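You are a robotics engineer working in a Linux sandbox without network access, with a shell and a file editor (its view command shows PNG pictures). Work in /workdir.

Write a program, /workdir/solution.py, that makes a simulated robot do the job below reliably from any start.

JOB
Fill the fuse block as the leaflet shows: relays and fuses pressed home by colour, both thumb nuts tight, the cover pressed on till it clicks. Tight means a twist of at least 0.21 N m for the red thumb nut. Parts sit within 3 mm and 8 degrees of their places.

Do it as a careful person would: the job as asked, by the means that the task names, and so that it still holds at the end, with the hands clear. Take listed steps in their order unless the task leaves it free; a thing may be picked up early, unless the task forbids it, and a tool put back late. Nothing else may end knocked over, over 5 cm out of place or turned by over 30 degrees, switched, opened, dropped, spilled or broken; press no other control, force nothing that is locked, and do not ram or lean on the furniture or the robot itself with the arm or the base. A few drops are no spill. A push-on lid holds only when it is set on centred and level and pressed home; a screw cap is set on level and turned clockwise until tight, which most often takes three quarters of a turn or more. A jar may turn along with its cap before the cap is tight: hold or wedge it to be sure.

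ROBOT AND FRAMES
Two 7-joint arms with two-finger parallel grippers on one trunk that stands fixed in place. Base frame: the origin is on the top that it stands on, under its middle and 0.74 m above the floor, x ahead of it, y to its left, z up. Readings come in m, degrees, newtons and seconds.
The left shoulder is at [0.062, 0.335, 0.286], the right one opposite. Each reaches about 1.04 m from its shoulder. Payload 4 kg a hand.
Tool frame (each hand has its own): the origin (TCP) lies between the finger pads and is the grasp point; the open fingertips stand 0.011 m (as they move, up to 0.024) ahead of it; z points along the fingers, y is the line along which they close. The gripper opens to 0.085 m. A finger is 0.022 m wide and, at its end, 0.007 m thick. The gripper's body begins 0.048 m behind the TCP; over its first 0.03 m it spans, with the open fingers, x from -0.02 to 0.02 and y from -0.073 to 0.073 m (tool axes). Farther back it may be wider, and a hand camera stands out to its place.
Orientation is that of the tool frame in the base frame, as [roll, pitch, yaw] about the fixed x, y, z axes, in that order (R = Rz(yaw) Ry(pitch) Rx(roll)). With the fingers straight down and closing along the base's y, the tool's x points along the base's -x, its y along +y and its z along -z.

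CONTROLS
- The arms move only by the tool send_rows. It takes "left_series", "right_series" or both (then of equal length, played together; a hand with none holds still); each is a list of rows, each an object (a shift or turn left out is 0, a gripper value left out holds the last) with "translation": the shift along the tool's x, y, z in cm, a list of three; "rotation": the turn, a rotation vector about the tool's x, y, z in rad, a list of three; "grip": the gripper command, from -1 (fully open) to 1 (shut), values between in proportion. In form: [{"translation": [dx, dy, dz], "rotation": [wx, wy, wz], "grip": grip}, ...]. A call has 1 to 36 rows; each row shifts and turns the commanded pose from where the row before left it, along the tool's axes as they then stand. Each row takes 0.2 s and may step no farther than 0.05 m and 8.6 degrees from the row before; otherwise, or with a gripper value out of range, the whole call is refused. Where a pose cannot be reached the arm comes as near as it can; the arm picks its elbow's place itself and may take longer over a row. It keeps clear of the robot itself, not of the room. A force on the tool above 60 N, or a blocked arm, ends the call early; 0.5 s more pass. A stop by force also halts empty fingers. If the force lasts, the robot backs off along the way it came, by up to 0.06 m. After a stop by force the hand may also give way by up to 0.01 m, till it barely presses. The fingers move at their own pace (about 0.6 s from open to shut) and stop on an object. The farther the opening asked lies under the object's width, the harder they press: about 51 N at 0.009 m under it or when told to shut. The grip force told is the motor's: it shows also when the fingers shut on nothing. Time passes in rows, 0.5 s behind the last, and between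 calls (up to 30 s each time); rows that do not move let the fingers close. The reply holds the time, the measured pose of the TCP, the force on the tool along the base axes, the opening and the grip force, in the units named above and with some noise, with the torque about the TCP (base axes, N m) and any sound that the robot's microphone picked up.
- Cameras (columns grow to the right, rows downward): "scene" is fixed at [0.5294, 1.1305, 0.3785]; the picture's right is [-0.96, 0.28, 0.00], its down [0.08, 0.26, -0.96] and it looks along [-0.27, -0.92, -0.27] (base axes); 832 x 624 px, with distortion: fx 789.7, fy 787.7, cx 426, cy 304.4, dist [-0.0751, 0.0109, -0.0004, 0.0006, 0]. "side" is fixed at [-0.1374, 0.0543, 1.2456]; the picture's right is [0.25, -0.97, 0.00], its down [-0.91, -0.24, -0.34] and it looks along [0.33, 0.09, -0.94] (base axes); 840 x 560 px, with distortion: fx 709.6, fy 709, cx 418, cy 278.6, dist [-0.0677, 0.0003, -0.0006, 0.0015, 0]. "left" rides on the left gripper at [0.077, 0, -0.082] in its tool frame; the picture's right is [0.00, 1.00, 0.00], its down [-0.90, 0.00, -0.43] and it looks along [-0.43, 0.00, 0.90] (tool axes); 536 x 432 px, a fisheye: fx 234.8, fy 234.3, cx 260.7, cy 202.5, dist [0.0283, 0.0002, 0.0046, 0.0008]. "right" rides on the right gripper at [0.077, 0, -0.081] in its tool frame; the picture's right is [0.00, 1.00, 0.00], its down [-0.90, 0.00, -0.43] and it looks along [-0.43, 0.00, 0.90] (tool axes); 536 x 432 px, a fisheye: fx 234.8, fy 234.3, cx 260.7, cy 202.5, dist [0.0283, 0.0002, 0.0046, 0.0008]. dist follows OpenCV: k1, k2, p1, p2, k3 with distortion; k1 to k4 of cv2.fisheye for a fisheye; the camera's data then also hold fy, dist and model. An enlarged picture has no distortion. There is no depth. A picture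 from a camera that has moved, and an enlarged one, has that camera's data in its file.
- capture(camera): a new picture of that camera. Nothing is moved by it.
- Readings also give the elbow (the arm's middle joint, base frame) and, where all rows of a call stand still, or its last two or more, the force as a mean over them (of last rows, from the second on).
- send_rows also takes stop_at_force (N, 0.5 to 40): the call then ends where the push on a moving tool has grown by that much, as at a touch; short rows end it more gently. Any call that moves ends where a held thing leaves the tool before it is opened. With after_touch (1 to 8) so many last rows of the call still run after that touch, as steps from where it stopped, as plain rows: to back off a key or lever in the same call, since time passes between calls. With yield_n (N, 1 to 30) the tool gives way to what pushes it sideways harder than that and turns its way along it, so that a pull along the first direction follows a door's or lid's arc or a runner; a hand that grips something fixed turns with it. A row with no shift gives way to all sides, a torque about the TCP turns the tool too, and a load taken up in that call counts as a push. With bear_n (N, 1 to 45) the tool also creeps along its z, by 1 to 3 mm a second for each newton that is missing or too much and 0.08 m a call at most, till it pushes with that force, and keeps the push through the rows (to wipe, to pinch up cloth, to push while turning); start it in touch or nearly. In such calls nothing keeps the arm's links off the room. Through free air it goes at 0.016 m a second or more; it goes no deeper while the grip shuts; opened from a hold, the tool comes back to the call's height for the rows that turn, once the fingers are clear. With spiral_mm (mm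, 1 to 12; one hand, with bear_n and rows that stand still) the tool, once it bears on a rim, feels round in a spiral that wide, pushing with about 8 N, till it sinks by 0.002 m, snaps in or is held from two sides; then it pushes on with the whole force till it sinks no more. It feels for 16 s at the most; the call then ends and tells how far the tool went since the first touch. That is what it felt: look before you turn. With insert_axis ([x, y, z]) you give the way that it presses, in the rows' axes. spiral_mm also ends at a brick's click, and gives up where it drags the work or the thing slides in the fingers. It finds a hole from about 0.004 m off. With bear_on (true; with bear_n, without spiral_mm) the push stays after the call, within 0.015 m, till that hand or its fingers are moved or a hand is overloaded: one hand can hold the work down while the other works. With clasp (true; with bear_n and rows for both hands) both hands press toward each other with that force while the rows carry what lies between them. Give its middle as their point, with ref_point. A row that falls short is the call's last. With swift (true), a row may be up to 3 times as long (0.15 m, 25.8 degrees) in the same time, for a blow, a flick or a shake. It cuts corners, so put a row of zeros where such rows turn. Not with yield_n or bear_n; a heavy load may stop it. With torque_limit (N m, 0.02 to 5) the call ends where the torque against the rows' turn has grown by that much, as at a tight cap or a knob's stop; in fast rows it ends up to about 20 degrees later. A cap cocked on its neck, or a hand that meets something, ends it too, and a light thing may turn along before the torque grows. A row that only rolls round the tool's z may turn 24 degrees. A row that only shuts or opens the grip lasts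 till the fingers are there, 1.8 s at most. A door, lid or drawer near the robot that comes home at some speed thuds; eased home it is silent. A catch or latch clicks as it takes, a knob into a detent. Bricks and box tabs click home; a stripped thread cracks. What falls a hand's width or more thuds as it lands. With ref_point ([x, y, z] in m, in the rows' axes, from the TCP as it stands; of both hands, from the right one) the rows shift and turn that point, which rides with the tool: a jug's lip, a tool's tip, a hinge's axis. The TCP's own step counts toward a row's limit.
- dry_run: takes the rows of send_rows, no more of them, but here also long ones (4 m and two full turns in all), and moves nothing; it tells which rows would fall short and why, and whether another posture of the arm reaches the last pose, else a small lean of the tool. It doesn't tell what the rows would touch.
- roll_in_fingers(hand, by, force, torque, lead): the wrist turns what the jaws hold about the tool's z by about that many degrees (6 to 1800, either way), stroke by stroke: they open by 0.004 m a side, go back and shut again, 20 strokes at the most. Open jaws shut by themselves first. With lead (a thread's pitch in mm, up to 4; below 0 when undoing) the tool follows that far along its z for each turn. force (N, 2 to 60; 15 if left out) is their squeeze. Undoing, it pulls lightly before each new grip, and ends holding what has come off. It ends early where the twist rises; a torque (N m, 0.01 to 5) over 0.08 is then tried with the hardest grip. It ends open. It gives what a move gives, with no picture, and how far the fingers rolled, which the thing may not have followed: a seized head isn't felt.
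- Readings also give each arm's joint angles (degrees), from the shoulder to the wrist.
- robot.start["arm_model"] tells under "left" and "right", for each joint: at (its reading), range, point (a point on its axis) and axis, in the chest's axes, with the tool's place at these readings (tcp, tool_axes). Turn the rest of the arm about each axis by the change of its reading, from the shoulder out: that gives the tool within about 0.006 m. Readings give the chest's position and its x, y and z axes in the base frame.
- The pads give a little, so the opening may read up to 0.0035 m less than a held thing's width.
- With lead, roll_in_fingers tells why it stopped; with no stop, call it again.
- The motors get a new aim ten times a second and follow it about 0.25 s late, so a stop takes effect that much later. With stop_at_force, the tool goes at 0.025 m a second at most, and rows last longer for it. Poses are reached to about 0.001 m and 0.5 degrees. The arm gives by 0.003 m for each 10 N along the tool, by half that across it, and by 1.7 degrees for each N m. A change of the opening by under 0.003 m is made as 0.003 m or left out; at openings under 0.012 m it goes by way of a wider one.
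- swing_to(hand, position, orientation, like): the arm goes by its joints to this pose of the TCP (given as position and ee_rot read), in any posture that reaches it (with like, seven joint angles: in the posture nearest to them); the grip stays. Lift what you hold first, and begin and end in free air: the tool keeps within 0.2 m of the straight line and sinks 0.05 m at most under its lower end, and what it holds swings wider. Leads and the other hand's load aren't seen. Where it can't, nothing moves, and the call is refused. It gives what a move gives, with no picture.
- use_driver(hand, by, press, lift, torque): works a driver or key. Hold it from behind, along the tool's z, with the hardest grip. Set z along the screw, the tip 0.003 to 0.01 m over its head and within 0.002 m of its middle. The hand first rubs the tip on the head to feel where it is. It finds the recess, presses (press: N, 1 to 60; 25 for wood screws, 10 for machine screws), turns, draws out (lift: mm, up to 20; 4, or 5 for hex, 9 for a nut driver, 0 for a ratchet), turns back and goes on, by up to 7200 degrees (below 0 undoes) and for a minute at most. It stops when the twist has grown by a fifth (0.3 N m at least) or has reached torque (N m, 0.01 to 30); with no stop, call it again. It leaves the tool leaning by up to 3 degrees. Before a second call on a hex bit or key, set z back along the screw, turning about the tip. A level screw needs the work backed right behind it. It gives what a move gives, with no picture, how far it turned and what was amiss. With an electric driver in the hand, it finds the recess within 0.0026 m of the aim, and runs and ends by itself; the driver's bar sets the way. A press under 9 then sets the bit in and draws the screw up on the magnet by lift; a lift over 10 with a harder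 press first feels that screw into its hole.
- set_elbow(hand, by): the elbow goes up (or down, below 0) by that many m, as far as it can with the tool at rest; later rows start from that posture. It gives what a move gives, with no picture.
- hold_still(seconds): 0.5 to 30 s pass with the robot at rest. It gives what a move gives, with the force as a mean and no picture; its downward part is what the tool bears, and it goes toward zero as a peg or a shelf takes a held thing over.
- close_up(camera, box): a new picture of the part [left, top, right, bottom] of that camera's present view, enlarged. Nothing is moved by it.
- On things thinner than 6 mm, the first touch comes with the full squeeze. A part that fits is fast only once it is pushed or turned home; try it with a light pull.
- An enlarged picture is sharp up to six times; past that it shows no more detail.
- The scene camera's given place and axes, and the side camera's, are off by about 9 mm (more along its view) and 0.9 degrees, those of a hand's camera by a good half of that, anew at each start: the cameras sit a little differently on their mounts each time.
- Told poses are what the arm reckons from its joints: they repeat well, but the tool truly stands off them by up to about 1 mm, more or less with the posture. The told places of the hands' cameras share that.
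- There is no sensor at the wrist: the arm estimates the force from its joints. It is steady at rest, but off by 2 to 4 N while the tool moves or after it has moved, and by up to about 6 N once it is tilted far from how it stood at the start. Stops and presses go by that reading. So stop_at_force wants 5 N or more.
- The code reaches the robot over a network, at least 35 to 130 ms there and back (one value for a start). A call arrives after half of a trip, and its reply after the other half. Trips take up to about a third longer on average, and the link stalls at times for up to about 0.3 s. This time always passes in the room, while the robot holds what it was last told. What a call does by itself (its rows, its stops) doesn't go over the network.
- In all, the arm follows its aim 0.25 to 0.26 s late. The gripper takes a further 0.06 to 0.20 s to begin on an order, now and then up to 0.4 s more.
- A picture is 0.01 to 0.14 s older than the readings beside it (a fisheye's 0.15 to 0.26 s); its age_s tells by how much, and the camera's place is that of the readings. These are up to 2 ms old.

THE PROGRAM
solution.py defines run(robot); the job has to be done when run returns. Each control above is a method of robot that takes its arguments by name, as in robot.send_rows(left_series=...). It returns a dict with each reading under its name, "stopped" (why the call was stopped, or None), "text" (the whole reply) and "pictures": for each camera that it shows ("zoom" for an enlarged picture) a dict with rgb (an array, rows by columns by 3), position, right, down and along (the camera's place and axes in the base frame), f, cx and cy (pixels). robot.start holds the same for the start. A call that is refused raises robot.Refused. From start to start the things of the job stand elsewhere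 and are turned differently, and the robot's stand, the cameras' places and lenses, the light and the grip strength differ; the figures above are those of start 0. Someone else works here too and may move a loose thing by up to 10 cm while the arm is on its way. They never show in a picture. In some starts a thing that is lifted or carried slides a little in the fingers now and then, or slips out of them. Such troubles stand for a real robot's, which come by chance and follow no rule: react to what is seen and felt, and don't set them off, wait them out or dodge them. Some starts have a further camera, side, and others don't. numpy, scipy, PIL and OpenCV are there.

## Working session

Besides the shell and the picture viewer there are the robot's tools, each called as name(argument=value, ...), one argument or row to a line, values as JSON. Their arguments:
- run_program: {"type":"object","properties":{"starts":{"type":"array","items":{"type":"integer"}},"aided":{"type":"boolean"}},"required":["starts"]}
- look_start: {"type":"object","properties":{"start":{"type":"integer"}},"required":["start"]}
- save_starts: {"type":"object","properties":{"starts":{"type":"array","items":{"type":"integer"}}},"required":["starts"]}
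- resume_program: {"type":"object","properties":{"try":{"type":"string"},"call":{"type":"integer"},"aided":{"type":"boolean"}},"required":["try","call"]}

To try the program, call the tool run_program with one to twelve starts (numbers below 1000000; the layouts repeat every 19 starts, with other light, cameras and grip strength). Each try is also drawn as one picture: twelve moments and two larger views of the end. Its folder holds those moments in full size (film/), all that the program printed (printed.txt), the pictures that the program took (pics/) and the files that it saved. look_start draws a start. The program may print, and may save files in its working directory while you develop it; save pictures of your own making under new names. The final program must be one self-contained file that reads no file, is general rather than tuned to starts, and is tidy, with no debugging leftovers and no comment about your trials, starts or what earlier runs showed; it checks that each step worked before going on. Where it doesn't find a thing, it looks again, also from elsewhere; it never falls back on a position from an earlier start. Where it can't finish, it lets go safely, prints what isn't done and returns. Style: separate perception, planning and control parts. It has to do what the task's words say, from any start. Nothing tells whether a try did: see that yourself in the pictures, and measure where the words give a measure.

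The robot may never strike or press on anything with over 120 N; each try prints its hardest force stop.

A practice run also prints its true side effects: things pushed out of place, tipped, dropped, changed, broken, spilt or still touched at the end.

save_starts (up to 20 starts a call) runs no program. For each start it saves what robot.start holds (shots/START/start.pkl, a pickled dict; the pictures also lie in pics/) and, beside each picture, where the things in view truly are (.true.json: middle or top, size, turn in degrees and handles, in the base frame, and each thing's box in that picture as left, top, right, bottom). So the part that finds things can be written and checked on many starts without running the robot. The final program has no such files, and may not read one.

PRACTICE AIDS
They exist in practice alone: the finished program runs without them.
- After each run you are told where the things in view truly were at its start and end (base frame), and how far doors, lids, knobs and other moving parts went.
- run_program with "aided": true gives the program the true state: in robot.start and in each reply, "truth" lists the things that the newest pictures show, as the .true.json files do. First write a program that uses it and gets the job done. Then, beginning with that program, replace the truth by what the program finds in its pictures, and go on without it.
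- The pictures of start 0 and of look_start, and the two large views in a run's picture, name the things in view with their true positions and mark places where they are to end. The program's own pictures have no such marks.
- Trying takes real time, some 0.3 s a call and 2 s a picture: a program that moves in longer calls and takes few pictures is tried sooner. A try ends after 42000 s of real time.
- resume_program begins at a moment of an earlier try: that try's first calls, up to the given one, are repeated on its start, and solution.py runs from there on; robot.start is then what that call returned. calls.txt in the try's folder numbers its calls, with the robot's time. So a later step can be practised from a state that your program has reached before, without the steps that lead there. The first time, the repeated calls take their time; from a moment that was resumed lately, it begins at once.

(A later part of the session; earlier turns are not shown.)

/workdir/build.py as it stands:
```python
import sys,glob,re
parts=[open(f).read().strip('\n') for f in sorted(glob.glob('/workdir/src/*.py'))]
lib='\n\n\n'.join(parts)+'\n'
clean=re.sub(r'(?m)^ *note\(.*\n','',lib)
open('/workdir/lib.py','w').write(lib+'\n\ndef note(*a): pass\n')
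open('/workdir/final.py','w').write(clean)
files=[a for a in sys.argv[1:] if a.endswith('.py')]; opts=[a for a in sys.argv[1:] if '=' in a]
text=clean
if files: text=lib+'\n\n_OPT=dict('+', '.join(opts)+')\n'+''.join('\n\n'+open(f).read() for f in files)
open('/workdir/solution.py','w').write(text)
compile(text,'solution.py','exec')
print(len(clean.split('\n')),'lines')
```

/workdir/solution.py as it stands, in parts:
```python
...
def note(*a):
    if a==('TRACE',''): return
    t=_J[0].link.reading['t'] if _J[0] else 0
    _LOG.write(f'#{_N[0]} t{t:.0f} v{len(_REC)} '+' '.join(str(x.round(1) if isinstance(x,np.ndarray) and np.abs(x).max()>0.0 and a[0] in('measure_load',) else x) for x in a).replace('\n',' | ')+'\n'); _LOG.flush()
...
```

```bash
cd /workdir && python build.py && wc -l solution.py && grep -c "note(" solution.py; grep -n "truth\|open(\|pickle" solution.py | head; cat src/74_fitting.py
```

```text
2707 lines
2706 solution.py
0
# ======================================================================================
# Control: putting parts into their seats
# ======================================================================================

NUT_TORQUE = 0.3    # N m; tight is 0.21
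NUT_PITCH = 1.25    # mm
HOME = 3 * MM       # how far over its seat a part may seem to be when it is home
PUSHES = (12, 20, 27, 33, 39, 45, 51)   # N
FEELING_OFFSETS = [(0, 0), (1.7, 0), (-1.7, 0), (0, 1.7), (0, -1.7)]    # mm


class Fitter:
    """Sets the part in a hand into its seat, makes it fast and checks that it is."""

    def __init__(self, scene, planner, mover, handler):
        self.scene, self.planner, self.mover, self.handler = scene, planner, mover, handler

    def fill(self, seat):
        if self.scene.on_stud(self.scene.loose_for(seat)[0], seat):
            self.tighten_again(seat)
        else:
            self.fit(self.handler.fetch(seat), seat)

    def fit(self, arm, seat):
        misses = 0
        for _ in range(6):
            pose = self.hover(arm, seat)
            with arm.reaching_in(upward(arm.aim)):
                goal = self.line_up(arm, seat, pose)
                clicks = arm.link.clicks
                if goal is not None and (self.feel_in if seat.kind is BLADE else self.lower_in)(arm, goal):
                    part = replace(arm.load, pose=goal)
                    fast = self.make_fast(arm, goal, clicks)
                    arm.let_go(arm.load_width + RELEASE)
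                    break
            misses += goal is not None
            if misses == 3:
                self.planner.tried.append(tool_for(arm, goal, 0))
                raise Setback(f'the {arm.load} does not go in')
            if seat.kind is not COVER:
                self.handler.inspect(arm)
        else:
            raise Setback(f'the {arm.load} does not stay put in the fingers')
        self.confirm(arm, seat, part, fast)

    def hover(self, arm, seat):
        """Carry the part over its seat; returns the pose on the block that it is to end in."""
        pose, _ = self.planner.seating(arm, seat, arm.load_grip)
        if pose is None:
            raise Setback(f'the {arm.side} arm cannot seat the {arm.load} as it is held')
        try:
            self.mover.go(stance(arm, tool_for(arm, arm.block @ pose, HOVER)))
        except Setback:
            self.planner.tried.append(tool_for(arm, arm.block @ pose, 0))
            raise
        check_hold(arm)
        return pose

    def line_up(self, arm, seat, pose):
        """See the part and its seat in one view. Returns the pose to end in; None if the part has slid."""
        goal = arm.block @ pose
        arm.slide(tool_for(arm, goal, seat.kind.engage + 12 * MM), 0.02, rest=2)
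        view, unmoved = measure_load(arm, [arm], 0.11)
        block = local_block(view, arm.block, goal[:3, 3], [part.body for part in (arm.load_in_place, *self.scene.fitted.values())])
        note('line_up', seat.label, arm.side, 'lean %.0f' % np.degrees(np.arccos(min(1, -arm.pose[2, 2]))), 'block', None if block is None else ((block - arm.block)[:3, 3] / MM).round(1))
        return first_of(block, arm.block) @ pose if unmoved else None

    @staticmethod
    def lower_in(arm, goal):
        """Lower a part into its seat, if need be feeling round for it. Tells whether it went in."""
        engage = arm.load.kind.engage
        arm.slide(tool_for(arm, goal, engage + 3 * MM), 4 * MM, rest=1, stop_at_force=TOUCH)
        for options in ({}, {'spiral_mm': 4}):
            arm.bear(10, 1.8, **options)
            check_hold(arm)
            note('lowered', ((arm.load_in_place.pose - goal)[:3, 3] / MM).round(1))
            if (arm.load_in_place.pose - goal)[2, 3] < engage - 2.5 * MM:
                return True
        return False

    @staticmethod
    def feel_in(arm, goal):
        """Try a short-pinned fuse at and around its seat: the contacts yield to a push, the socket's top does not."""
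        engage, clicks = arm.load.kind.engage, arm.link.clicks
        for offset in FEELING_OFFSETS:
            place = goal @ shift(*np.array(offset) * MM)
            arm.slide(tool_for(arm, place, engage + 3 * MM), 4 * MM, rest=1, stop_at_force=TOUCH)
            arm.follow([tool_for(arm, place, engage + 0.5 * MM)] * 2)
            sunk = arm.press((4, 12, 20))
            check_hold(arm)
            note('felt', offset, 'sunk %.1f' % (sunk / MM), ((arm.load_in_place.pose - goal)[:3, 3] / MM).round(1))
            if sunk > 0.9 * MM or arm.link.clicks > clicks:
                return True
            arm.follow([shift(z=4 * MM) @ arm.aim])
        return False

    def make_fast(self, arm, goal, clicks):
        """Tighten a nut, or press a push fit home unless it has clicked by now. Tells whether it is fast."""
        if arm.load.kind is MAIN:
            return True
        if arm.load.kind is NUT:
            return self.tighten(arm, goal)
        if arm.link.clicks == clicks:
            arm.press(PUSHES)
        return arm.link.clicks > clicks

    @staticmethod
    def tighten(arm, goal):
        """Screw a nut on, going down with it after each round of strokes. Tells whether it is tight."""
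        start, travel, turns = arm.pose[:3, 3], (arm.load_in_place.pose - goal)[2, 3] - MM, 0.0
        with contextlib.suppress(Setback):
            for _ in range(6):
                degrees, tight = arm.roll(1800, NUT_TORQUE, NUT_PITCH)
                note('rolled', degrees, (arm.pose[:3, 3] - start) / MM)
                if tight or not degrees:
                    return tight
                turns += degrees / 360
                arm.grip(arm.load_width + 2 * RELEASE)
                lower = start - min(turns * NUT_PITCH * MM, max(travel, 0)) * UP
                arm.slide(frame(lower, arm.aim[:3, :3]), 4 * MM, rest=1, stop_at_force=TOUCH)
        return False

    def tighten_again(self, seat):
        """Take a new grip on a nut that is on its stud but not yet tight."""
        pick = self.handler.approach(seat)
        arm, goal = pick.arm, pick.arm.block @ seat.pose
        with arm.reaching_in(UP):
            arm.slide(pick.drawn_back(25 * MM), 0.02)
            self.handler.close_in(arm, pick.drawn_back(12 * MM), pick.part, pick.grip)
            tight = self.tighten(arm, goal)
            arm.let_go(arm.load_width + RELEASE)
        self.scene.loose.remove(pick.part)
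        self.confirm(arm, seat, replace(pick.part, pose=goal), tight)

    def confirm(self, arm, seat, part, fast):
        """Look whether a part that has been let go is home.

        A push fit that may not be gets pressed on its top; after that, a click tells more than the picture.
        """
        seen, clicks = self.look_at(arm, part), arm.link.clicks
        home = fast and is_home(seen, part)
        if not home and seat.kind not in (MAIN, NUT) and (fast or seen is not None):
            self.press_top(arm, replace(part, pose=first_of(seen, part.pose)))
            seen = self.look_at(arm, part)
            home = fast or arm.link.clicks > clicks or is_home(seen, part)
        if not home:
            self.scene.loose += [] if seen is None else [replace(part, pose=seen)]
            raise Setback(f'the {part} is not home')
        self.scene.fitted[seat] = part

    def look_at(self, arm, part):
        """The pose in which a part stands in its seat, or None if it is not there."""
        shape, bodies, views = part.kind.shape, self.scene.bodies(), [close_look(arm, part, 0.08)]
        poses = [fit_pose(shape, shift(z=lift) @ part.pose, views, (0.5, 0.5, 2, 3, 3, 1), bodies)
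                 for lift in np.arange(0, part.kind.engage, 2.5 * MM)]
        pose, quality = best_of(shape, poses, views, bodies)
        note('look_at', part, 'off', ((pose - part.pose)[:3, 3] / MM).round(1), 'ang %.1f q %.2f' % (gap_between(pose, part.pose)[1], quality))
        return pose if quality > 0.5 else None

    @staticmethod
    def press_top(arm, part):
        """Press on a part's top with the tips of the shut fingers."""
        top = carry(part.pose, [0, 0, part.kind.shape.high[2]])
        lower_end = np.clip(-arm.aim[2, 0] / 0.1, -1, 1) * (PAD_WIDTH / 2 - 2 * MM)
        touching = frame(top, arm.aim[:3, :3]) @ shift(x=-lower_end, z=-tip_reach(0))
        arm.grip(0)
        with arm.reaching_in(upward(touching)):
            arm.slide(above(touching, 15 * MM), 0.02)
            arm.slide(above(touching, 2 * MM), 4 * MM, rest=1, stop_at_force=TOUCH)
            arm.follow([touching] * 2)
            arm.press((5, *PUSHES))
        arm.grip(part.kind.size[1] + 2 * RELEASE)
        arm.settle()


def is_home(seen, part):
    return seen is not None and (seen - part.pose)[2, 3] < HOME


def tool_for(arm, goal, height):
    """The tool's pose with the part in the hand at some height over a goal."""
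    return shift(z=height) @ goal @ invert(arm.load.pose)
```

```bash
cd /workdir && cat src/72_handling.py
```

```text
# ======================================================================================
# Control: taking parts up, passing them on and setting them down
# ======================================================================================

TOUCH = 14      # the force at which a careful approach stops
DRAGGING = 8    # the force with which a fingertip presses on a part that it drags
STEADYING = 40  # and on the tray, to hold it down
PULLING = 19    # the force with which a wedged part is drawn out


class Handler:
    """Brings a part into a hand, in a grip with which it can be fitted."""

    def __init__(self, scene, planner, mover, surveyor):
        self.scene, self.planner, self.mover, self.surveyor = scene, planner, mover, surveyor

    def fetch(self, seat):
        """Returns the arm that then holds the part for a seat."""
        for _ in range(4):
            pick = self.approach(seat)
            if pick.purpose == 'drag':
                self.drag(pick)
                continue
            self.take_up(pick)
            if pick.purpose == 'fit':
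                return pick.arm
            if pick.purpose == 'pass':
                self.hand_over(pick.arm, seat)
                return pick.arm.partner
            self.set_down(pick.arm, seat)
        raise Setback('the part does not come to lie where it can be gripped')

    def approach(self, seat):
        """Hover over a part for the seat until a close look agrees with the plan."""
        for _ in range(4):
            if not self.scene.loose_for(seat):
                raise Setback('the part has been lost from sight')
            pick = self.planner.pick_for(seat)
            if pick is None:
                self.surveyor.look_again(self.scene.loose_for(seat)[0])
                raise Setback('the fingers find no room at the part')
            arm, planned = pick.arm, pick.pose
            arm.grip(pick.grip.opening)
            self.mover.go(stance(arm, pick.drawn_back(HOVER)))
            arm.settle()
            self.surveyor.take_in(close_look(arm, pick.part, 0.13), pick.part)
            if pick.part not in self.scene.loose_for(seat):
                raise Setback('the part is not where it seemed to be')
            pick = self.planner.adjusted(pick, planned)
            if pick and is_near(pick.pose, planned):
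                return pick
        raise Setback('the part does not lie as it seemed to')

    def drag(self, pick):
        """Press on a part with the shut fingers, draw it into the open and look where it has come to."""
        arm, (way, _) = pick.arm, self.planner.drag_way(pick, self.planner.drag_ways(pick.part))
        if way is None:
            raise Setback(f'there is no way to drag the {pick.part} clear')
        with arm.reaching_in(pick.way_out):
            arm.slide(pick.drawn_back(12 * MM), 0.02)
            arm.slide(pick.pose, 4 * MM, rest=1, stop_at_force=TOUCH)
            pressing = arm.chain.sag(arm.joints, -DRAGGING * UP) @ shift(z=-0.5 * MM) @ pick.pose
            arm.follow([pressing] * 2 + straight(pressing, frame(way) @ pressing, 4 * MM))
        pick.part.pose, pick.part.views = frame(way) @ pick.part.pose, []
        arm.grip(0.04)
        self.surveyor.take_in(close_look(arm, pick.part, 0.13), pick.part)

    def take_up(self, pick):
        arm, part, planned = pick.arm, pick.part, pick.pose
        with arm.reaching_in(pick.way_out):
            arm.slide(pick.drawn_back(25 * MM), 0.02, rest=2)
            if refit(part, close_look(arm, part, 0.06), self.scene, closely=True) is False:
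                self.scene.loose.remove(part)
                raise Setback(f'the {part} is no longer where it was')
            pick = self.planner.adjusted(pick, planned) or pick
            if not is_near(pick.pose, planned):
                raise Setback(f'the {part} does not lie as it seemed to')
            self.scene.loose.remove(part)
            self.close_in(arm, pick.drawn_back(12 * MM), part, pick.grip)
            if self.scene.is_wedged(part):
                self.pull_free(pick)
        check_hold(arm)

    def pull_free(self, pick):
        """Ease a gripped part out of the tray with a steady pull; let go if it does not come."""
        arm = pick.arm
        try:
            with self.holding_tray(pick):
                start, joints = arm.aim, arm.joints
                for _ in range(120):
                    arm.push_down(start, joints, -PULLING)
                    note('   pull', (arm.pose - start)[:3, 3] / MM, arm.read('force'), arm.opening, arm.partner.read('force'))
                    check_hold(arm)
                    if (arm.pose - start)[2, 3] > pick.part.kind.engage + 5 * MM:
                        break
                arm.slide(pick.drawn_back(30 * MM), 4 * MM, rest=2)
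        except Setback:
            arm.follow(straight(arm.aim, pick.drawn_back(5 * MM), 3 * MM), stop_at_force=TOUCH)
            arm.let_go(pick.grip.opening)
            raise

    @contextlib.contextmanager
    def holding_tray(self, pick):
        """Meanwhile the other hand holds the tray down beside a pick."""
        arm, (pose, _) = pick.arm.partner, self.planner.steadying(pick)
        if pose is None:
            raise Setback('the other hand finds no room to hold the tray down')
        arm.grip(0)
        self.mover.go(stance(arm, backed(pose, HOVER)), alone=False)
        with arm.reaching_in(-pose[:3, 2]):
            arm.slide(backed(pose, 12 * MM), 0.02)
            arm.slide(pose, 4 * MM, rest=1, stop_at_force=TOUCH)
            arm.push_down(pose, arm.joints, STEADYING)
            yield

    @staticmethod
    def close_in(arm, standoff, part, grip):
        """Go from a pose just short of a part to a grip on it, and shut the jaws."""
        arm.slide(standoff, 7 * MM)
        arm.slide(part.pose @ grip.pose, 4 * MM, rest=1, stop_at_force=TOUCH)
        arm.grip(0)
        note('shut', arm.side, 'w %.1f for %.1f' % (arm.opening / MM, grip.width / MM))
        if abs(arm.opening - grip.width) > 2.5 * MM:
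            arm.grip(max(grip.opening, arm.opening + 4 * MM))
            raise Setback(f'the {arm.side} hand did not get hold of the {part}')
        arm.load, arm.load_width = replace(part, pose=invert(arm.pose) @ part.pose, views=[]), grip.width
        arm.load.pose = between_pads(arm.load)

    def hand_over(self, giver, seat):
        taker, ways = giver.partner, self.planner.fitting_ways(seat)[giver.partner]
        for _ in range(3):
            offer, grip = self.planner.meeting(giver, giver.load_grip, ways)
            self.mover.go(stance(giver, offer @ giver.load_grip.pose))
            check_hold(giver)
            taker.grip(grip.opening)
            planned = giver.load_in_place.pose @ grip.pose
            self.mover.go(stance(taker, backed(planned, HOVER)), alone=False)
            taker.settle()
            measure_load(giver, (giver, taker))
            with taker.reaching_in(-planned[:3, 2]):
                if self.take_over(giver, ways, planned):
                    return check_hold(taker)
        raise Setback('the hands do not come together')

    def take_over(self, giver, ways, planned):
        """Tells whether the other hand took the part from a hand, with its tool near a planned pose."""
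        taker = giver.partner
        for last_look in (False, True):
            part, grip = giver.load_in_place, self.planner.taking(giver, ways, planned)
            if grip is None:
                return False
            if not last_look:
                taker.slide(backed(part.pose @ grip.pose, 25 * MM), 0.02, rest=2)
                measure_load(giver, (giver, taker))
        self.close_in(taker, backed(part.pose @ grip.pose, 10 * MM), part, grip)
        giver.let_go(giver.load_grip.opening)
        giver.withdraw(-giver.aim[:3, 2], HOVER)
        return True

    def inspect(self, arm):
        """Show the part in a hand to the other one's camera, to learn just how it lies in the fingers."""
        showing, looking = self.planner.showing(arm)
        self.mover.go(stance(arm, showing))
        check_hold(arm)
        self.mover.go(stance(arm.partner, looking), alone=False)
        arm.partner.settle()
        measure_load(arm, (arm, arm.partner))

    def set_down(self, arm, seat):
        """Lay the part in a hand on the bare bench, and look how it has come to rest."""
        place = self.planner.resting_place(arm, seat)
        self.mover.go(stance(arm, place.drawn_back(HOVER)))
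        check_hold(arm)
        with arm.reaching_in(place.way_out):
            arm.slide(place.drawn_back(15 * MM), 0.02)
            arm.follow(straight(arm.aim, place.pose, 3 * MM), stop_at_force=TOUCH)
            arm.let_go(place.grip.opening)
        self.scene.loose.append(place.part)
        self.surveyor.take_in(close_look(arm, place.part, 0.13), place.part)


def is_near(pose, planned):
    distance, angle = gap_between(pose, planned)
    return distance < 8 * MM and angle < 15


def check_hold(arm):
    if not arm.holding:
        raise Setback(f'the {arm.load} has slipped out of the {arm.side} hand')


def close_look(arm, part, width):
    """A view of a part's body, at least that wide."""
    return arm.close_view(part.middle, max(width, 2.6 * min(part.kind.shape.radius, 0.09)))


def measure_load(arm, onlookers, width=0.06):
    """Look with the cameras of some arms how a part lies in a hand.

    Returns the last view, and whether the part still lay as it was thought to.
    """
    check_hold(arm)
    part = arm.load_in_place
    views = [close_look(onlooker, part, width) for onlooker in onlookers]
    pose, quality = fit_held(part, arm.pose, views)
    note('measure_load', arm.side, len(views), 'moved', (carry(invert(arm.pose), replace(part, pose=pose).middle) - arm.load.middle) / MM, 'ang %.1f q %.2f' % (gap_between(pose, part.pose)[1], quality))
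    if quality < 0.5 and len(views) > 1:
        raise Setback(f'it is not to be seen how the {part} lies in the fingers')
    if part.kind is RELAY:
        pose = first_of(stripe_turned(replace(part, pose=pose), views[-1]), pose)
    moved = np.linalg.norm(carry(pose, part.kind.shape.middle) - part.middle)
    if quality > 0.5:
        arm.load.pose = invert(arm.pose) @ pose
    return views[-1], quality > 0.5 and moved < 1.6 * MM and gap_between(pose, part.pose)[1] < 5
```

run_program(
  starts=[150,151,152,153,154,155,156,157,158,159,160,161],
)

```text
start 150: the program ran to its end; ended at 1555 s after 712 calls; force stops 0; side effects: none; picture: runs/042_start150/film.png
truly, at the start (base frame, m): main fuse middle [0.333, -0.156, 0.028], turned -90.0 degrees; black plug-in relay middle [0.536, 0.019, 0.014], turned 65.0 degrees; grey plug-in relay middle [0.383, 0.024, 0.025], turned -90.0 degrees; green plug-in relay middle [0.483, -0.1, 0.014], turned -104.0 degrees; black plug-in relay middle [0.594, -0.06, 0.014], turned -64.0 degrees; grey plug-in relay middle [0.465, -0.028, 0.014], turned -5.0 degrees; orange maxi fuse middle [0.325, -0.056, 0.023], turned -90.0 degrees; blue maxi fuse middle [0.321, 0.079, 0.004], turned -108.0 degrees; green maxi fuse middle [0.325, -0.098, 0.023], turned -90.0 degrees; red maxi fuse middle [0.325, -0.014, 0.023], turned -90.0 degrees; red blade fuse middle [0.269, -0.055, 0.021], turned -90.0 degrees; blue blade fuse middle [0.109, 0.086, 0.002], turned -161.0 degrees; beige blade fuse middle [0.269, -0.113, 0.021], turned -90.0 degrees; yellow blade fuse middle [0.269, 0.003, 0.021], turned -90.0 degrees; blue blade fuse middle [0.269, -0.084, 0.021], turned -90.0 degrees; green blade fuse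 middle [0.269, -0.026, 0.021], turned -90.0 degrees
truly, at the end (base frame, m): main fuse middle [0.277, 0.159, 0.045], turned -90.0 degrees; black plug-in relay middle [0.359, 0.336, 0.055], turned -90.0 degrees; grey plug-in relay middle [0.359, 0.288, 0.055], turned -90.0 degrees; green plug-in relay middle [0.359, 0.24, 0.055], turned -90.0 degrees; black plug-in relay middle [0.359, 0.192, 0.055], turned -91.0 degrees; grey plug-in relay middle [0.359, 0.144, 0.055], turned -90.0 degrees; orange maxi fuse middle [0.3, 0.343, 0.054], turned -90.0 degrees; blue maxi fuse middle [0.3, 0.304, 0.054], turned 90.0 degrees; green maxi fuse middle [0.3, 0.265, 0.054], turned -90.0 degrees; red maxi fuse middle [0.3, 0.226, 0.054], turned -90.0 degrees; red blade fuse middle [0.263, 0.349, 0.046], turned -90.0 degrees; blue blade fuse middle [0.263, 0.245, 0.047], turned -90.0 degrees; beige blade fuse middle [0.263, 0.297, 0.046], turned -90.0 degrees; yellow blade fuse middle [0.263, 0.271, 0.046], turned -90.0 degrees; blue blade fuse middle [0.263, 0.323, 0.046], turned -90.0 degrees; green blade fuse middle [0.263, 0.219, 0.046], turned -90.0 degrees
The fuse block is filled and covered.

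start 151: the program ran to its end; ended at 1542 s after 704 calls; force stops 0; side effects: none; picture: runs/042_start151/film.png
truly, at the start (base frame, m): main fuse middle [0.283, -0.156, 0.028], turned -90.0 degrees; black plug-in relay middle [0.499, -0.075, 0.014], turned 79.0 degrees; grey plug-in relay middle [0.416, 0.097, 0.014], turned 121.0 degrees; green plug-in relay middle [0.333, -0.12, 0.025], turned -90.0 degrees; black plug-in relay middle [0.437, -0.088, 0.014], turned 94.0 degrees; grey plug-in relay middle [0.409, -0.025, 0.014], turned -79.0 degrees; orange maxi fuse middle [0.275, -0.056, 0.023], turned -90.0 degrees; blue maxi fuse middle [0.275, 0.076, 0.004], turned -4.0 degrees; green maxi fuse middle [0.275, -0.098, 0.023], turned -90.0 degrees; red maxi fuse middle [0.275, -0.014, 0.023], turned -90.0 degrees; red blade fuse middle [0.219, -0.055, 0.021], turned -90.0 degrees; blue blade fuse middle [0.138, 0.182, 0.002], turned 65.0 degrees; beige blade fuse middle [0.219, -0.113, 0.021], turned -90.0 degrees; yellow blade fuse middle [0.134, -0.049, 0.002], turned 3.0 degrees; blue blade fuse middle [0.219, -0.084, 0.021], turned -90.0 degrees; green blade fuse middle [0.219, -0.026, 0.021], turned -90.0 degrees
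truly, at the end (base frame, m): main fuse middle [0.227, 0.159, 0.045], turned -90.0 degrees; black plug-in relay middle [0.309, 0.336, 0.055], turned -90.0 degrees; grey plug-in relay middle [0.309, 0.288, 0.056], turned -89.0 degrees; green plug-in relay middle [0.309, 0.24, 0.055], turned -90.0 degrees; black plug-in relay middle [0.309, 0.192, 0.055], turned -90.0 degrees; grey plug-in relay middle [0.309, 0.144, 0.055], turned -90.0 degrees; orange maxi fuse middle [0.25, 0.343, 0.054], turned -90.0 degrees; blue maxi fuse middle [0.25, 0.304, 0.054], turned 90.0 degrees; green maxi fuse middle [0.25, 0.265, 0.054], turned -90.0 degrees; red maxi fuse middle [0.25, 0.226, 0.054], turned -90.0 degrees; red blade fuse middle [0.213, 0.349, 0.046], turned -90.0 degrees; blue blade fuse middle [0.213, 0.245, 0.047], turned 90.0 degrees; beige blade fuse middle [0.213, 0.297, 0.046], turned 90.0 degrees; yellow blade fuse middle [0.213, 0.271, 0.046], turned 90.0 degrees; blue blade fuse middle [0.213, 0.323, 0.048], turned -90.0 degrees; green blade fuse middle [0.213, 0.219, 0.046], turned -90.0 degrees
The fuse block is filled and covered.

start 152: the program ran to its end; ended at 2030 s after 1036 calls; force stops 0; side effects: none; picture: runs/042_start152/film.png
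truly, at the start (base frame, m): main fuse middle [0.333, -0.206, 0.028], turned -90.0 degrees; black plug-in relay middle [0.383, -0.122, 0.025], turned -90.0 degrees; grey plug-in relay middle [0.434, 0.095, 0.014], turned -30.0 degrees; green plug-in relay middle [0.383, -0.17, 0.025], turned -90.0 degrees; black plug-in relay middle [0.418, -0.257, 0.017], turned -6.0 degrees; grey plug-in relay middle [0.383, -0.074, 0.025], turned -90.0 degrees; orange maxi fuse middle [0.325, -0.106, 0.023], turned -90.0 degrees; blue maxi fuse middle [0.325, -0.022, 0.023], turned -90.0 degrees; green maxi fuse middle [0.325, -0.148, 0.023], turned -90.0 degrees; red maxi fuse middle [0.325, -0.064, 0.023], turned -90.0 degrees; red blade fuse middle [0.207, -0.046, 0.002], turned -175.0 degrees; blue blade fuse middle [0.16, 0.002, 0.002], turned -151.0 degrees; beige blade fuse middle [0.129, -0.184, 0.002], turned 120.0 degrees; yellow blade fuse middle [0.132, 0.126, 0.002], turned 179.0 degrees; blue blade fuse middle [0.099, -0.113, 0.002], turned -117.0 degrees; green blade fuse middle [0.205, -0.124, 0.002], turned 143.0 degrees
truly, at the end (base frame, m): main fuse middle [0.277, 0.109, 0.045], turned -90.0 degrees; black plug-in relay middle [0.359, 0.286, 0.056], turned -90.0 degrees; grey plug-in relay middle [0.359, 0.094, 0.055], turned -90.0 degrees; green plug-in relay middle [0.359, 0.19, 0.055], turned -90.0 degrees; black plug-in relay middle [0.359, 0.142, 0.055], turned -90.0 degrees; grey plug-in relay middle [0.359, 0.238, 0.056], turned -90.0 degrees; orange maxi fuse middle [0.3, 0.293, 0.054], turned -90.0 degrees; blue maxi fuse middle [0.3, 0.254, 0.054], turned -90.0 degrees; green maxi fuse middle [0.3, 0.215, 0.054], turned -90.0 degrees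; red maxi fuse middle [0.3, 0.176, 0.054], turned -90.0 degrees; red blade fuse middle [0.263, 0.299, 0.047], turned 90.0 degrees; blue blade fuse middle [0.263, 0.273, 0.047], turned 90.0 degrees; beige blade fuse middle [0.263, 0.247, 0.047], turned 90.0 degrees; yellow blade fuse middle [0.263, 0.221, 0.047], turned 90.0 degrees; blue blade fuse middle [0.263, 0.195, 0.047], turned 90.0 degrees; green blade fuse middle [0.263, 0.169, 0.046], turned 90.0 degrees
black cover (top): the black cover is no longer where it was
The fuse block is filled and covered.

start 153: the program ran to its end; ended at 1557 s after 724 calls; force stops 0; side effects: none; picture: runs/042_start153/film.png
truly, at the start (base frame, m): main fuse middle [0.352, -0.202, 0.028], turned -89.0 degrees; black plug-in relay middle [0.4, -0.118, 0.025], turned -89.0 degrees; grey plug-in relay middle [0.398, -0.022, 0.025], turned -89.0 degrees; green plug-in relay middle [0.401, -0.165, 0.025], turned -89.0 degrees; black plug-in relay middle [0.402, -0.213, 0.025], turned -89.0 degrees; grey plug-in relay middle [0.399, -0.07, 0.025], turned -89.0 degrees; orange maxi fuse middle [0.342, -0.103, 0.023], turned -89.0 degrees; blue maxi fuse middle [0.34, -0.019, 0.023], turned -89.0 degrees; green maxi fuse middle [0.343, -0.144, 0.023], turned -89.0 degrees; red maxi fuse middle [0.341, -0.061, 0.023], turned -89.0 degrees; red blade fuse middle [0.112, -0.057, 0.002], turned -159.0 degrees; blue blade fuse middle [0.189, 0.123, 0.002], turned 91.0 degrees; beige blade fuse middle [0.083, -0.129, 0.002], turned 154.0 degrees; yellow blade fuse middle [0.138, 0.133, 0.002], turned -146.0 degrees; blue blade fuse middle [0.286, -0.131, 0.021], turned -89.0 degrees; green blade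 fuse middle [0.354, 0.097, 0.002], turned -8.0 degrees
truly, at the end (base frame, m): main fuse middle [0.277, 0.159, 0.045], turned -90.0 degrees; black plug-in relay middle [0.359, 0.336, 0.055], turned -90.0 degrees; grey plug-in relay middle [0.359, 0.288, 0.055], turned -90.0 degrees; green plug-in relay middle [0.359, 0.24, 0.055], turned -90.0 degrees; black plug-in relay middle [0.359, 0.192, 0.055], turned -90.0 degrees; grey plug-in relay middle [0.359, 0.144, 0.056], turned -90.0 degrees; orange maxi fuse middle [0.3, 0.343, 0.054], turned 90.0 degrees; blue maxi fuse middle [0.3, 0.304, 0.054], turned -90.0 degrees; green maxi fuse middle [0.3, 0.265, 0.054], turned -90.0 degrees; red maxi fuse middle [0.3, 0.226, 0.054], turned -90.0 degrees; red blade fuse middle [0.263, 0.349, 0.047], turned 90.0 degrees; blue blade fuse middle [0.263, 0.245, 0.047], turned 90.0 degrees; beige blade fuse middle [0.263, 0.297, 0.046], turned 90.0 degrees; yellow blade fuse middle [0.263, 0.271, 0.047], turned 90.0 degrees; blue blade fuse middle [0.263, 0.323, 0.046], turned -90.0 degrees; green blade fuse middle [0.263, 0.219, 0.047], turned 90.0 degrees
The fuse block is filled and covered.

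start 154: the program ran to its end; ended at 1688 s after 761 calls; force stops 0; side effects: none; picture: runs/042_start154/film.png
truly, at the start (base frame, m): main fuse middle [0.385, -0.223, 0.028], turned -85.0 degrees; black plug-in relay middle [0.428, -0.135, 0.025], turned -85.0 degrees; grey plug-in relay middle [0.419, -0.04, 0.025], turned -85.0 degrees; green plug-in relay middle [0.432, -0.183, 0.025], turned -85.0 degrees; black plug-in relay middle [0.436, -0.231, 0.025], turned -85.0 degrees; grey plug-in relay middle [0.424, -0.088, 0.025], turned -85.0 degrees; orange maxi fuse middle [0.368, -0.124, 0.023], turned -85.0 degrees; blue maxi fuse middle [0.361, -0.041, 0.023], turned -85.0 degrees; green maxi fuse middle [0.372, -0.166, 0.023], turned -85.0 degrees; red maxi fuse middle [0.365, -0.083, 0.023], turned -85.0 degrees; red blade fuse middle [0.09, -0.051, 0.002], turned -125.0 degrees; blue blade fuse middle [0.367, 0.04, 0.002], turned -41.0 degrees; beige blade fuse middle [0.318, -0.186, 0.021], turned -85.0 degrees; yellow blade fuse middle [0.277, 0.037, 0.002], turned -16.0 degrees; blue blade fuse middle [0.121, -0.101, 0.002], turned 174.0 degrees; green blade fuse middle [0.128, 0.075, 0.002], turned -57.0 degrees
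truly, at the end (base frame, m): main fuse middle [0.277, 0.108, 0.045], turned -90.0 degrees; black plug-in relay middle [0.359, 0.286, 0.055], turned -90.0 degrees; grey plug-in relay middle [0.359, 0.238, 0.055], turned -90.0 degrees; green plug-in relay middle [0.359, 0.19, 0.055], turned -90.0 degrees; black plug-in relay middle [0.359, 0.142, 0.055], turned -90.0 degrees; grey plug-in relay middle [0.359, 0.094, 0.055], turned -90.0 degrees; orange maxi fuse middle [0.3, 0.293, 0.054], turned -90.0 degrees; blue maxi fuse middle [0.3, 0.254, 0.054], turned -90.0 degrees; green maxi fuse middle [0.3, 0.215, 0.054], turned -90.0 degrees; red maxi fuse middle [0.3, 0.176, 0.055], turned -90.0 degrees; red blade fuse middle [0.263, 0.299, 0.046], turned 90.0 degrees; blue blade fuse middle [0.263, 0.195, 0.046], turned 90.0 degrees; beige blade fuse middle [0.263, 0.247, 0.046], turned -90.0 degrees; yellow blade fuse middle [0.263, 0.221, 0.046], turned 90.0 degrees; blue blade fuse middle [0.263, 0.273, 0.047], turned 90.0 degrees; green blade fuse middle [0.263, 0.169, 0.047], turned 90.0 degrees
red thumb nut (outer stud): the red thumb nut is no longer where it was
The fuse block is filled and covered.

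start 155: the program ran to its end; ended at 1572 s after 721 calls; force stops 0; side effects: none; picture: runs/042_start155/film.png
truly, at the start (base frame, m): main fuse middle [0.333, -0.156, 0.028], turned -90.0 degrees; black plug-in relay middle [0.383, -0.072, 0.025], turned -90.0 degrees; grey plug-in relay middle [0.417, 0.085, 0.014], turned 153.0 degrees; green plug-in relay middle [0.383, -0.12, 0.025], turned -90.0 degrees; black plug-in relay middle [0.383, -0.168, 0.025], turned -90.0 degrees; grey plug-in relay middle [0.383, -0.024, 0.025], turned -90.0 degrees; orange maxi fuse middle [0.325, -0.056, 0.023], turned -90.0 degrees; blue maxi fuse middle [0.325, 0.028, 0.023], turned -90.0 degrees; green maxi fuse middle [0.325, -0.098, 0.023], turned -90.0 degrees; red maxi fuse middle [0.325, -0.014, 0.023], turned -90.0 degrees; red blade fuse middle [0.269, -0.055, 0.021], turned -90.0 degrees; blue blade fuse middle [0.137, 0.128, 0.002], turned -174.0 degrees; beige blade fuse middle [0.09, -0.099, 0.002], turned 114.0 degrees; yellow blade fuse middle [0.131, 0.036, 0.002], turned 21.0 degrees; blue blade fuse middle [0.196, -0.113, 0.002], turned 176.0 degrees; green blade fuse middle [0.174, -0.018, 0.002], turned -175.0 degrees
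truly, at the end (base frame, m): main fuse middle [0.277, 0.159, 0.045], turned -90.0 degrees; black plug-in relay middle [0.359, 0.336, 0.055], turned -90.0 degrees; grey plug-in relay middle [0.359, 0.144, 0.055], turned -90.0 degrees; green plug-in relay middle [0.359, 0.24, 0.055], turned -90.0 degrees; black plug-in relay middle [0.359, 0.192, 0.055], turned -90.0 degrees; grey plug-in relay middle [0.359, 0.288, 0.056], turned -90.0 degrees; orange maxi fuse middle [0.3, 0.343, 0.054], turned -90.0 degrees; blue maxi fuse middle [0.3, 0.304, 0.054], turned -90.0 degrees; green maxi fuse middle [0.3, 0.265, 0.054], turned -90.0 degrees; red maxi fuse middle [0.3, 0.226, 0.054], turned -90.0 degrees; red blade fuse middle [0.263, 0.349, 0.046], turned -90.0 degrees; blue blade fuse middle [0.263, 0.245, 0.048], turned 90.0 degrees; beige blade fuse middle [0.263, 0.297, 0.046], turned 90.0 degrees; yellow blade fuse middle [0.263, 0.271, 0.046], turned 90.0 degrees; blue blade fuse middle [0.263, 0.323, 0.046], turned 90.0 degrees; green blade fuse middle [0.263, 0.219, 0.046], turned 90.0 degrees
green relay (FAN): the left arm was stopped: stopped (left hand): the held thing left the tool; the commanded pose is now the measured one
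grey relay (SPARK): the grey relay is no longer where it was
The fuse block is filled and covered.

start 156: the program ran to its end; ended at 1481 s after 654 calls; force stops 0; side effects: none; picture: runs/042_start156/film.png
truly, at the start (base frame, m): main fuse middle [0.333, -0.156, 0.028], turned -90.0 degrees; black plug-in relay middle [0.383, -0.072, 0.025], turned -90.0 degrees; grey plug-in relay middle [0.441, 0.036, 0.014], turned 104.0 degrees; green plug-in relay middle [0.509, -0.129, 0.014], turned -121.0 degrees; black plug-in relay middle [0.36, -0.227, 0.014], turned 163.0 degrees; grey plug-in relay middle [0.383, -0.024, 0.025], turned -90.0 degrees; orange maxi fuse middle [0.325, -0.056, 0.023], turned -90.0 degrees; blue maxi fuse middle [0.325, 0.028, 0.023], turned -90.0 degrees; green maxi fuse middle [0.325, -0.098, 0.023], turned -90.0 degrees; red maxi fuse middle [0.325, -0.014, 0.023], turned -90.0 degrees; red blade fuse middle [0.178, -0.039, 0.002], turned 165.0 degrees; blue blade fuse middle [0.269, 0.032, 0.021], turned -90.0 degrees; beige blade fuse middle [0.269, -0.113, 0.021], turned -90.0 degrees; yellow blade fuse middle [0.269, 0.003, 0.021], turned -90.0 degrees; blue blade fuse middle [0.095, -0.083, 0.002], turned -42.0 degrees; green blade fuse middle [0.269, -0.026, 0.021], turned -90.0 degrees
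truly, at the end (base frame, m): main fuse middle [0.278, 0.159, 0.045], turned -90.0 degrees; black plug-in relay middle [0.359, 0.336, 0.055], turned -90.0 degrees; grey plug-in relay middle [0.359, 0.144, 0.055], turned -90.0 degrees; green plug-in relay middle [0.359, 0.24, 0.056], turned -90.0 degrees; black plug-in relay middle [0.359, 0.192, 0.055], turned -90.0 degrees; grey plug-in relay middle [0.359, 0.288, 0.056], turned -90.0 degrees; orange maxi fuse middle [0.3, 0.343, 0.054], turned -90.0 degrees; blue maxi fuse middle [0.3, 0.304, 0.054], turned -90.0 degrees; green maxi fuse middle [0.3, 0.265, 0.054], turned -90.0 degrees; red maxi fuse middle [0.3, 0.226, 0.054], turned -90.0 degrees; red blade fuse middle [0.263, 0.349, 0.046], turned 90.0 degrees; blue blade fuse middle [0.263, 0.323, 0.046], turned -90.0 degrees; beige blade fuse middle [0.263, 0.297, 0.047], turned -90.0 degrees; yellow blade fuse middle [0.263, 0.271, 0.046], turned -90.0 degrees; blue blade fuse middle [0.263, 0.245, 0.047], turned 90.0 degrees; green blade fuse middle [0.263, 0.219, 0.047], turned -90.0 degrees
The fuse block is filled and covered.

start 157: the program ran to its end; ended at 1508 s after 683 calls; force stops 0; side effects: none; picture: runs/042_start157/film.png
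truly, at the start (base frame, m): main fuse middle [0.333, -0.156, 0.028], turned -90.0 degrees; black plug-in relay middle [0.383, -0.072, 0.025], turned -90.0 degrees; grey plug-in relay middle [0.448, 0.075, 0.014], turned 85.0 degrees; green plug-in relay middle [0.383, -0.12, 0.025], turned -90.0 degrees; black plug-in relay middle [0.425, -0.263, 0.014], turned -25.0 degrees; grey plug-in relay middle [0.383, -0.024, 0.025], turned -90.0 degrees; orange maxi fuse middle [0.325, -0.056, 0.023], turned -90.0 degrees; blue maxi fuse middle [0.325, 0.028, 0.023], turned -90.0 degrees; green maxi fuse middle [0.325, -0.098, 0.023], turned -90.0 degrees; red maxi fuse middle [0.325, -0.014, 0.023], turned -90.0 degrees; red blade fuse middle [0.269, -0.055, 0.021], turned -90.0 degrees; blue blade fuse middle [0.158, 0.082, 0.002], turned -34.0 degrees; beige blade fuse middle [0.161, -0.079, 0.002], turned -142.0 degrees; yellow blade fuse middle [0.298, -0.028, 0.021], turned -78.0 degrees; blue blade fuse middle [0.269, -0.084, 0.021], turned -90.0 degrees; green blade fuse middle [0.269, -0.026, 0.021], turned -90.0 degrees
truly, at the end (base frame, m): main fuse middle [0.277, 0.159, 0.045], turned -90.0 degrees; black plug-in relay middle [0.359, 0.336, 0.055], turned -90.0 degrees; grey plug-in relay middle [0.36, 0.144, 0.056], turned -90.0 degrees; green plug-in relay middle [0.359, 0.24, 0.056], turned -90.0 degrees; black plug-in relay middle [0.359, 0.192, 0.055], turned -90.0 degrees; grey plug-in relay middle [0.359, 0.288, 0.055], turned -90.0 degrees; orange maxi fuse middle [0.3, 0.343, 0.054], turned -90.0 degrees; blue maxi fuse middle [0.3, 0.304, 0.054], turned -90.0 degrees; green maxi fuse middle [0.3, 0.265, 0.054], turned -90.0 degrees; red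 maxi fuse middle [0.3, 0.226, 0.054], turned -90.0 degrees; red blade fuse middle [0.263, 0.349, 0.046], turned -90.0 degrees; blue blade fuse middle [0.263, 0.245, 0.047], turned 90.0 degrees; beige blade fuse middle [0.263, 0.297, 0.046], turned 90.0 degrees; yellow blade fuse middle [0.263, 0.271, 0.047], turned -90.0 degrees; blue blade fuse middle [0.263, 0.323, 0.046], turned -90.0 degrees; green blade fuse middle [0.263, 0.219, 0.047], turned -90.0 degrees
beige blade fuse (5 A): the right hand did not get hold of the beige blade fuse
yellow blade fuse (20 A): the right hand did not get hold of the yellow blade fuse
The fuse block is filled and covered.

start 158: the program ran to its end; ended at 1670 s after 784 calls; force stops 0; side effects: none; picture: runs/042_start158/film.png
truly, at the start (base frame, m): main fuse middle [0.283, -0.206, 0.028], turned -90.0 degrees; black plug-in relay middle [0.333, -0.122, 0.025], turned -90.0 degrees; grey plug-in relay middle [0.396, -0.037, 0.014], turned -56.0 degrees; green plug-in relay middle [0.333, -0.17, 0.025], turned -90.0 degrees; black plug-in relay middle [0.39, -0.269, 0.014], turned 165.0 degrees; grey plug-in relay middle [0.333, -0.074, 0.025], turned -90.0 degrees; orange maxi fuse middle [0.275, -0.106, 0.023], turned -90.0 degrees; blue maxi fuse middle [0.305, 0.037, 0.004], turned -27.0 degrees; green maxi fuse middle [0.275, -0.148, 0.023], turned -90.0 degrees; red maxi fuse middle [0.275, -0.064, 0.023], turned -90.0 degrees; red blade fuse middle [0.087, 0.003, 0.002], turned -30.0 degrees; blue blade fuse middle [0.125, 0.055, 0.002], turned 124.0 degrees; beige blade fuse middle [-0.001, -0.087, 0.002], turned 8.0 degrees; yellow blade fuse middle [0.125, 0.155, 0.002], turned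 -56.0 degrees; blue blade fuse middle [0.153, -0.043, 0.002], turned -162.0 degrees; green blade fuse middle [0.219, -0.076, 0.021], turned -90.0 degrees
truly, at the end (base frame, m): main fuse middle [0.227, 0.109, 0.045], turned -90.0 degrees; black plug-in relay middle [0.309, 0.286, 0.056], turned -90.0 degrees; grey plug-in relay middle [0.309, 0.094, 0.056], turned -90.0 degrees; green plug-in relay middle [0.309, 0.19, 0.055], turned -90.0 degrees; black plug-in relay middle [0.309, 0.142, 0.055], turned -90.0 degrees; grey plug-in relay middle [0.309, 0.238, 0.056], turned -90.0 degrees; orange maxi fuse middle [0.25, 0.293, 0.054], turned -90.0 degrees; blue maxi fuse middle [0.25, 0.254, 0.054], turned 90.0 degrees; green maxi fuse middle [0.25, 0.215, 0.054], turned -90.0 degrees; red maxi fuse middle [0.25, 0.176, 0.054], turned -90.0 degrees; red blade fuse middle [0.213, 0.299, 0.047], turned -90.0 degrees; blue blade fuse middle [0.213, 0.195, 0.046], turned 90.0 degrees; beige blade fuse middle [0.213, 0.247, 0.046], turned 90.0 degrees; yellow blade fuse middle [0.213, 0.221, 0.047], turned 90.0 degrees; blue blade fuse middle [0.213, 0.273, 0.046], turned 90.0 degrees; green blade fuse middle [0.213, 0.169, 0.046], turned -90.0 degrees
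blue blade fuse (15 A): the blue blade fuse is no longer where it was
The fuse block is filled and covered.

start 159: the program ran to its end; ended at 1876 s after 905 calls; force stops 1, the hardest at 61 N; side effects: none; picture: runs/042_start159/film.png
truly, at the start (base frame, m): main fuse middle [0.333, -0.156, 0.028], turned -90.0 degrees; black plug-in relay middle [0.383, -0.072, 0.025], turned -90.0 degrees; grey plug-in relay middle [0.383, 0.024, 0.025], turned -90.0 degrees; green plug-in relay middle [0.383, -0.12, 0.025], turned -90.0 degrees; black plug-in relay middle [0.484, -0.158, 0.014], turned -45.0 degrees; grey plug-in relay middle [0.481, 0.026, 0.014], turned -50.0 degrees; orange maxi fuse middle [0.325, -0.056, 0.023], turned -90.0 degrees; blue maxi fuse middle [0.325, 0.028, 0.023], turned -90.0 degrees; green maxi fuse middle [0.325, -0.098, 0.023], turned -90.0 degrees; red maxi fuse middle [0.325, -0.014, 0.023], turned -90.0 degrees; red blade fuse middle [0.126, -0.038, 0.002], turned 103.0 degrees; blue blade fuse middle [0.15, 0.091, 0.002], turned -31.0 degrees; beige blade fuse middle [0.103, -0.095, 0.002], turned 23.0 degrees; yellow blade fuse middle [0.099, 0.082, 0.002], turned 51.0 degrees; blue blade fuse middle [0.078, -0.029, 0.002], turned 78.0 degrees; green blade fuse middle [0.269, -0.026, 0.021], turned -90.0 degrees
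truly, at the end (base frame, m): main fuse middle [0.277, 0.159, 0.045], turned -90.0 degrees; black plug-in relay middle [0.359, 0.336, 0.056], turned -90.0 degrees; grey plug-in relay middle [0.359, 0.288, 0.055], turned -90.0 degrees; green plug-in relay middle [0.359, 0.24, 0.055], turned -90.0 degrees; black plug-in relay middle [0.359, 0.192, 0.055], turned -90.0 degrees; grey plug-in relay middle [0.359, 0.144, 0.056], turned -90.0 degrees; orange maxi fuse middle [0.3, 0.343, 0.054], turned -90.0 degrees; blue maxi fuse middle [0.3, 0.304, 0.054], turned -90.0 degrees; green maxi fuse middle [0.3, 0.265, 0.054], turned -90.0 degrees; red maxi fuse middle [0.3, 0.226, 0.054], turned -90.0 degrees; red blade fuse middle [0.263, 0.349, 0.046], turned 90.0 degrees; blue blade fuse middle [0.263, 0.323, 0.047], turned 90.0 degrees; beige blade fuse middle [0.263, 0.297, 0.047], turned 90.0 degrees; yellow blade fuse middle [0.263, 0.27, 0.049], turned 90.0 degrees; blue blade fuse middle [0.263, 0.245, 0.046], turned 90.0 degrees; green blade fuse middle [0.263, 0.219, 0.046], turned -90.0 degrees
green relay (FAN): the green relay has slipped out of the left hand
beige blade fuse (5 A): the part is not where it seemed to be
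beige blade fuse (5 A): no such part is to be seen
yellow blade fuse (20 A): the yellow blade fuse is no longer where it was
The fuse block is filled and covered.

start 160: the program ran to its end; ended at 1742 s after 779 calls; force stops 0; side effects: none; picture: runs/042_start160/film.png
truly, at the start (base frame, m): main fuse middle [0.333, -0.156, 0.028], turned -90.0 degrees; black plug-in relay middle [0.516, -0.068, 0.014], turned 172.0 degrees; grey plug-in relay middle [0.393, 0.084, 0.014], turned 170.0 degrees; green plug-in relay middle [0.549, -0.011, 0.014], turned -177.0 degrees; black plug-in relay middle [0.37, -0.25, 0.014], turned 122.0 degrees; grey plug-in relay middle [0.453, 0.02, 0.014], turned 115.0 degrees; orange maxi fuse middle [0.325, -0.056, 0.023], turned -90.0 degrees; blue maxi fuse middle [0.324, 0.082, 0.004], turned 149.0 degrees; green maxi fuse middle [0.325, -0.098, 0.023], turned -90.0 degrees; red maxi fuse middle [0.325, -0.014, 0.023], turned -90.0 degrees; red blade fuse middle [0.269, -0.055, 0.021], turned -90.0 degrees; blue blade fuse middle [0.255, 0.091, 0.002], turned -141.0 degrees; beige blade fuse middle [0.269, -0.113, 0.021], turned -90.0 degrees; yellow blade fuse middle [0.182, 0.102, 0.002], turned -95.0 degrees; blue blade fuse middle [0.269, -0.084, 0.021], turned -90.0 degrees; green blade fuse middle [0.221, -0.068, 0.002], turned -30.0 degrees
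truly, at the end (base frame, m): main fuse middle [0.277, 0.159, 0.045], turned -90.0 degrees; black plug-in relay middle [0.359, 0.336, 0.055], turned -90.0 degrees; grey plug-in relay middle [0.359, 0.144, 0.055], turned -90.0 degrees; green plug-in relay middle [0.359, 0.24, 0.055], turned -90.0 degrees; black plug-in relay middle [0.359, 0.192, 0.055], turned -90.0 degrees; grey plug-in relay middle [0.359, 0.288, 0.056], turned -90.0 degrees; orange maxi fuse middle [0.3, 0.343, 0.054], turned -90.0 degrees; blue maxi fuse middle [0.3, 0.304, 0.054], turned 90.0 degrees; green maxi fuse middle [0.3, 0.265, 0.054], turned -90.0 degrees; red maxi fuse middle [0.3, 0.226, 0.054], turned -90.0 degrees; red blade fuse middle [0.263, 0.349, 0.047], turned -90.0 degrees; blue blade fuse middle [0.263, 0.245, 0.046], turned 90.0 degrees; beige blade fuse middle [0.263, 0.297, 0.046], turned -90.0 degrees; yellow blade fuse middle [0.263, 0.271, 0.046], turned 90.0 degrees; blue blade fuse middle [0.263, 0.323, 0.046], turned -90.0 degrees; green blade fuse middle [0.263, 0.219, 0.046], turned 90.0 degrees
The fuse block is filled and covered.

start 161: the program ran to its end; ended at 2369 s after 1073 calls; force stops 0; side effects: none; picture: runs/042_start161/film.png
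truly, at the start (base frame, m): main fuse middle [0.202, -0.175, 0.028], turned -85.0 degrees; black plug-in relay middle [0.464, -0.073, 0.014], turned 99.0 degrees; grey plug-in relay middle [0.359, 0.023, 0.014], turned -167.0 degrees; green plug-in relay middle [0.375, -0.138, 0.014], turned 111.0 degrees; black plug-in relay middle [0.289, -0.268, 0.014], turned -137.0 degrees; grey plug-in relay middle [0.292, -0.055, 0.014], turned -158.0 degrees; orange maxi fuse middle [0.186, -0.076, 0.023], turned -85.0 degrees; blue maxi fuse middle [0.332, 0.09, 0.004], turned -21.0 degrees; green maxi fuse middle [0.189, -0.117, 0.023], turned -85.0 degrees; red maxi fuse middle [0.182, -0.034, 0.023], turned -85.0 degrees; red blade fuse middle [0.13, -0.079, 0.021], turned -85.0 degrees; blue blade fuse middle [0.199, 0.086, 0.002], turned 24.0 degrees; beige blade fuse middle [0.135, -0.137, 0.021], turned -85.0 degrees; yellow blade fuse middle [0.125, -0.022, 0.021], turned -85.0 degrees; blue blade fuse middle [0.132, -0.108, 0.021], turned -85.0 degrees; green blade fuse middle [0.127, -0.05, 0.021], turned -85.0 degrees
truly, at the end (base frame, m): main fuse middle [0.176, 0.159, 0.045], turned -90.0 degrees; black plug-in relay middle [0.259, 0.336, 0.055], turned -90.0 degrees; grey plug-in relay middle [0.259, 0.288, 0.056], turned -90.0 degrees; green plug-in relay middle [0.259, 0.24, 0.055], turned -90.0 degrees; black plug-in relay middle [0.316, -0.231, 0.018], turned 54.0 degrees; grey plug-in relay middle [0.259, 0.144, 0.055], turned -90.0 degrees; orange maxi fuse middle [0.2, 0.343, 0.054], turned 90.0 degrees; blue maxi fuse middle [0.2, 0.304, 0.054], turned 90.0 degrees; green maxi fuse middle [0.2, 0.265, 0.054], turned 90.0 degrees; red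 maxi fuse middle [0.2, 0.226, 0.054], turned -90.0 degrees; red blade fuse middle [0.163, 0.349, 0.048], turned -90.0 degrees; blue blade fuse middle [0.163, 0.245, 0.046], turned -90.0 degrees; beige blade fuse middle [0.163, 0.297, 0.046], turned 90.0 degrees; yellow blade fuse middle [0.163, 0.271, 0.047], turned -90.0 degrees; blue blade fuse middle [0.163, 0.323, 0.047], turned 90.0 degrees; green blade fuse middle [0.163, 0.219, 0.046], turned -90.0 degrees
black relay (MAIN): the right arm was stopped: stopped (right hand): the held thing left the tool; the commanded pose is now the measured one
black relay (START): the black relay has slipped out of the left hand
black relay (START): no such part is to be seen
black relay (START): no such part is to be seen
Not done: black relay (START), black cover (top)
```

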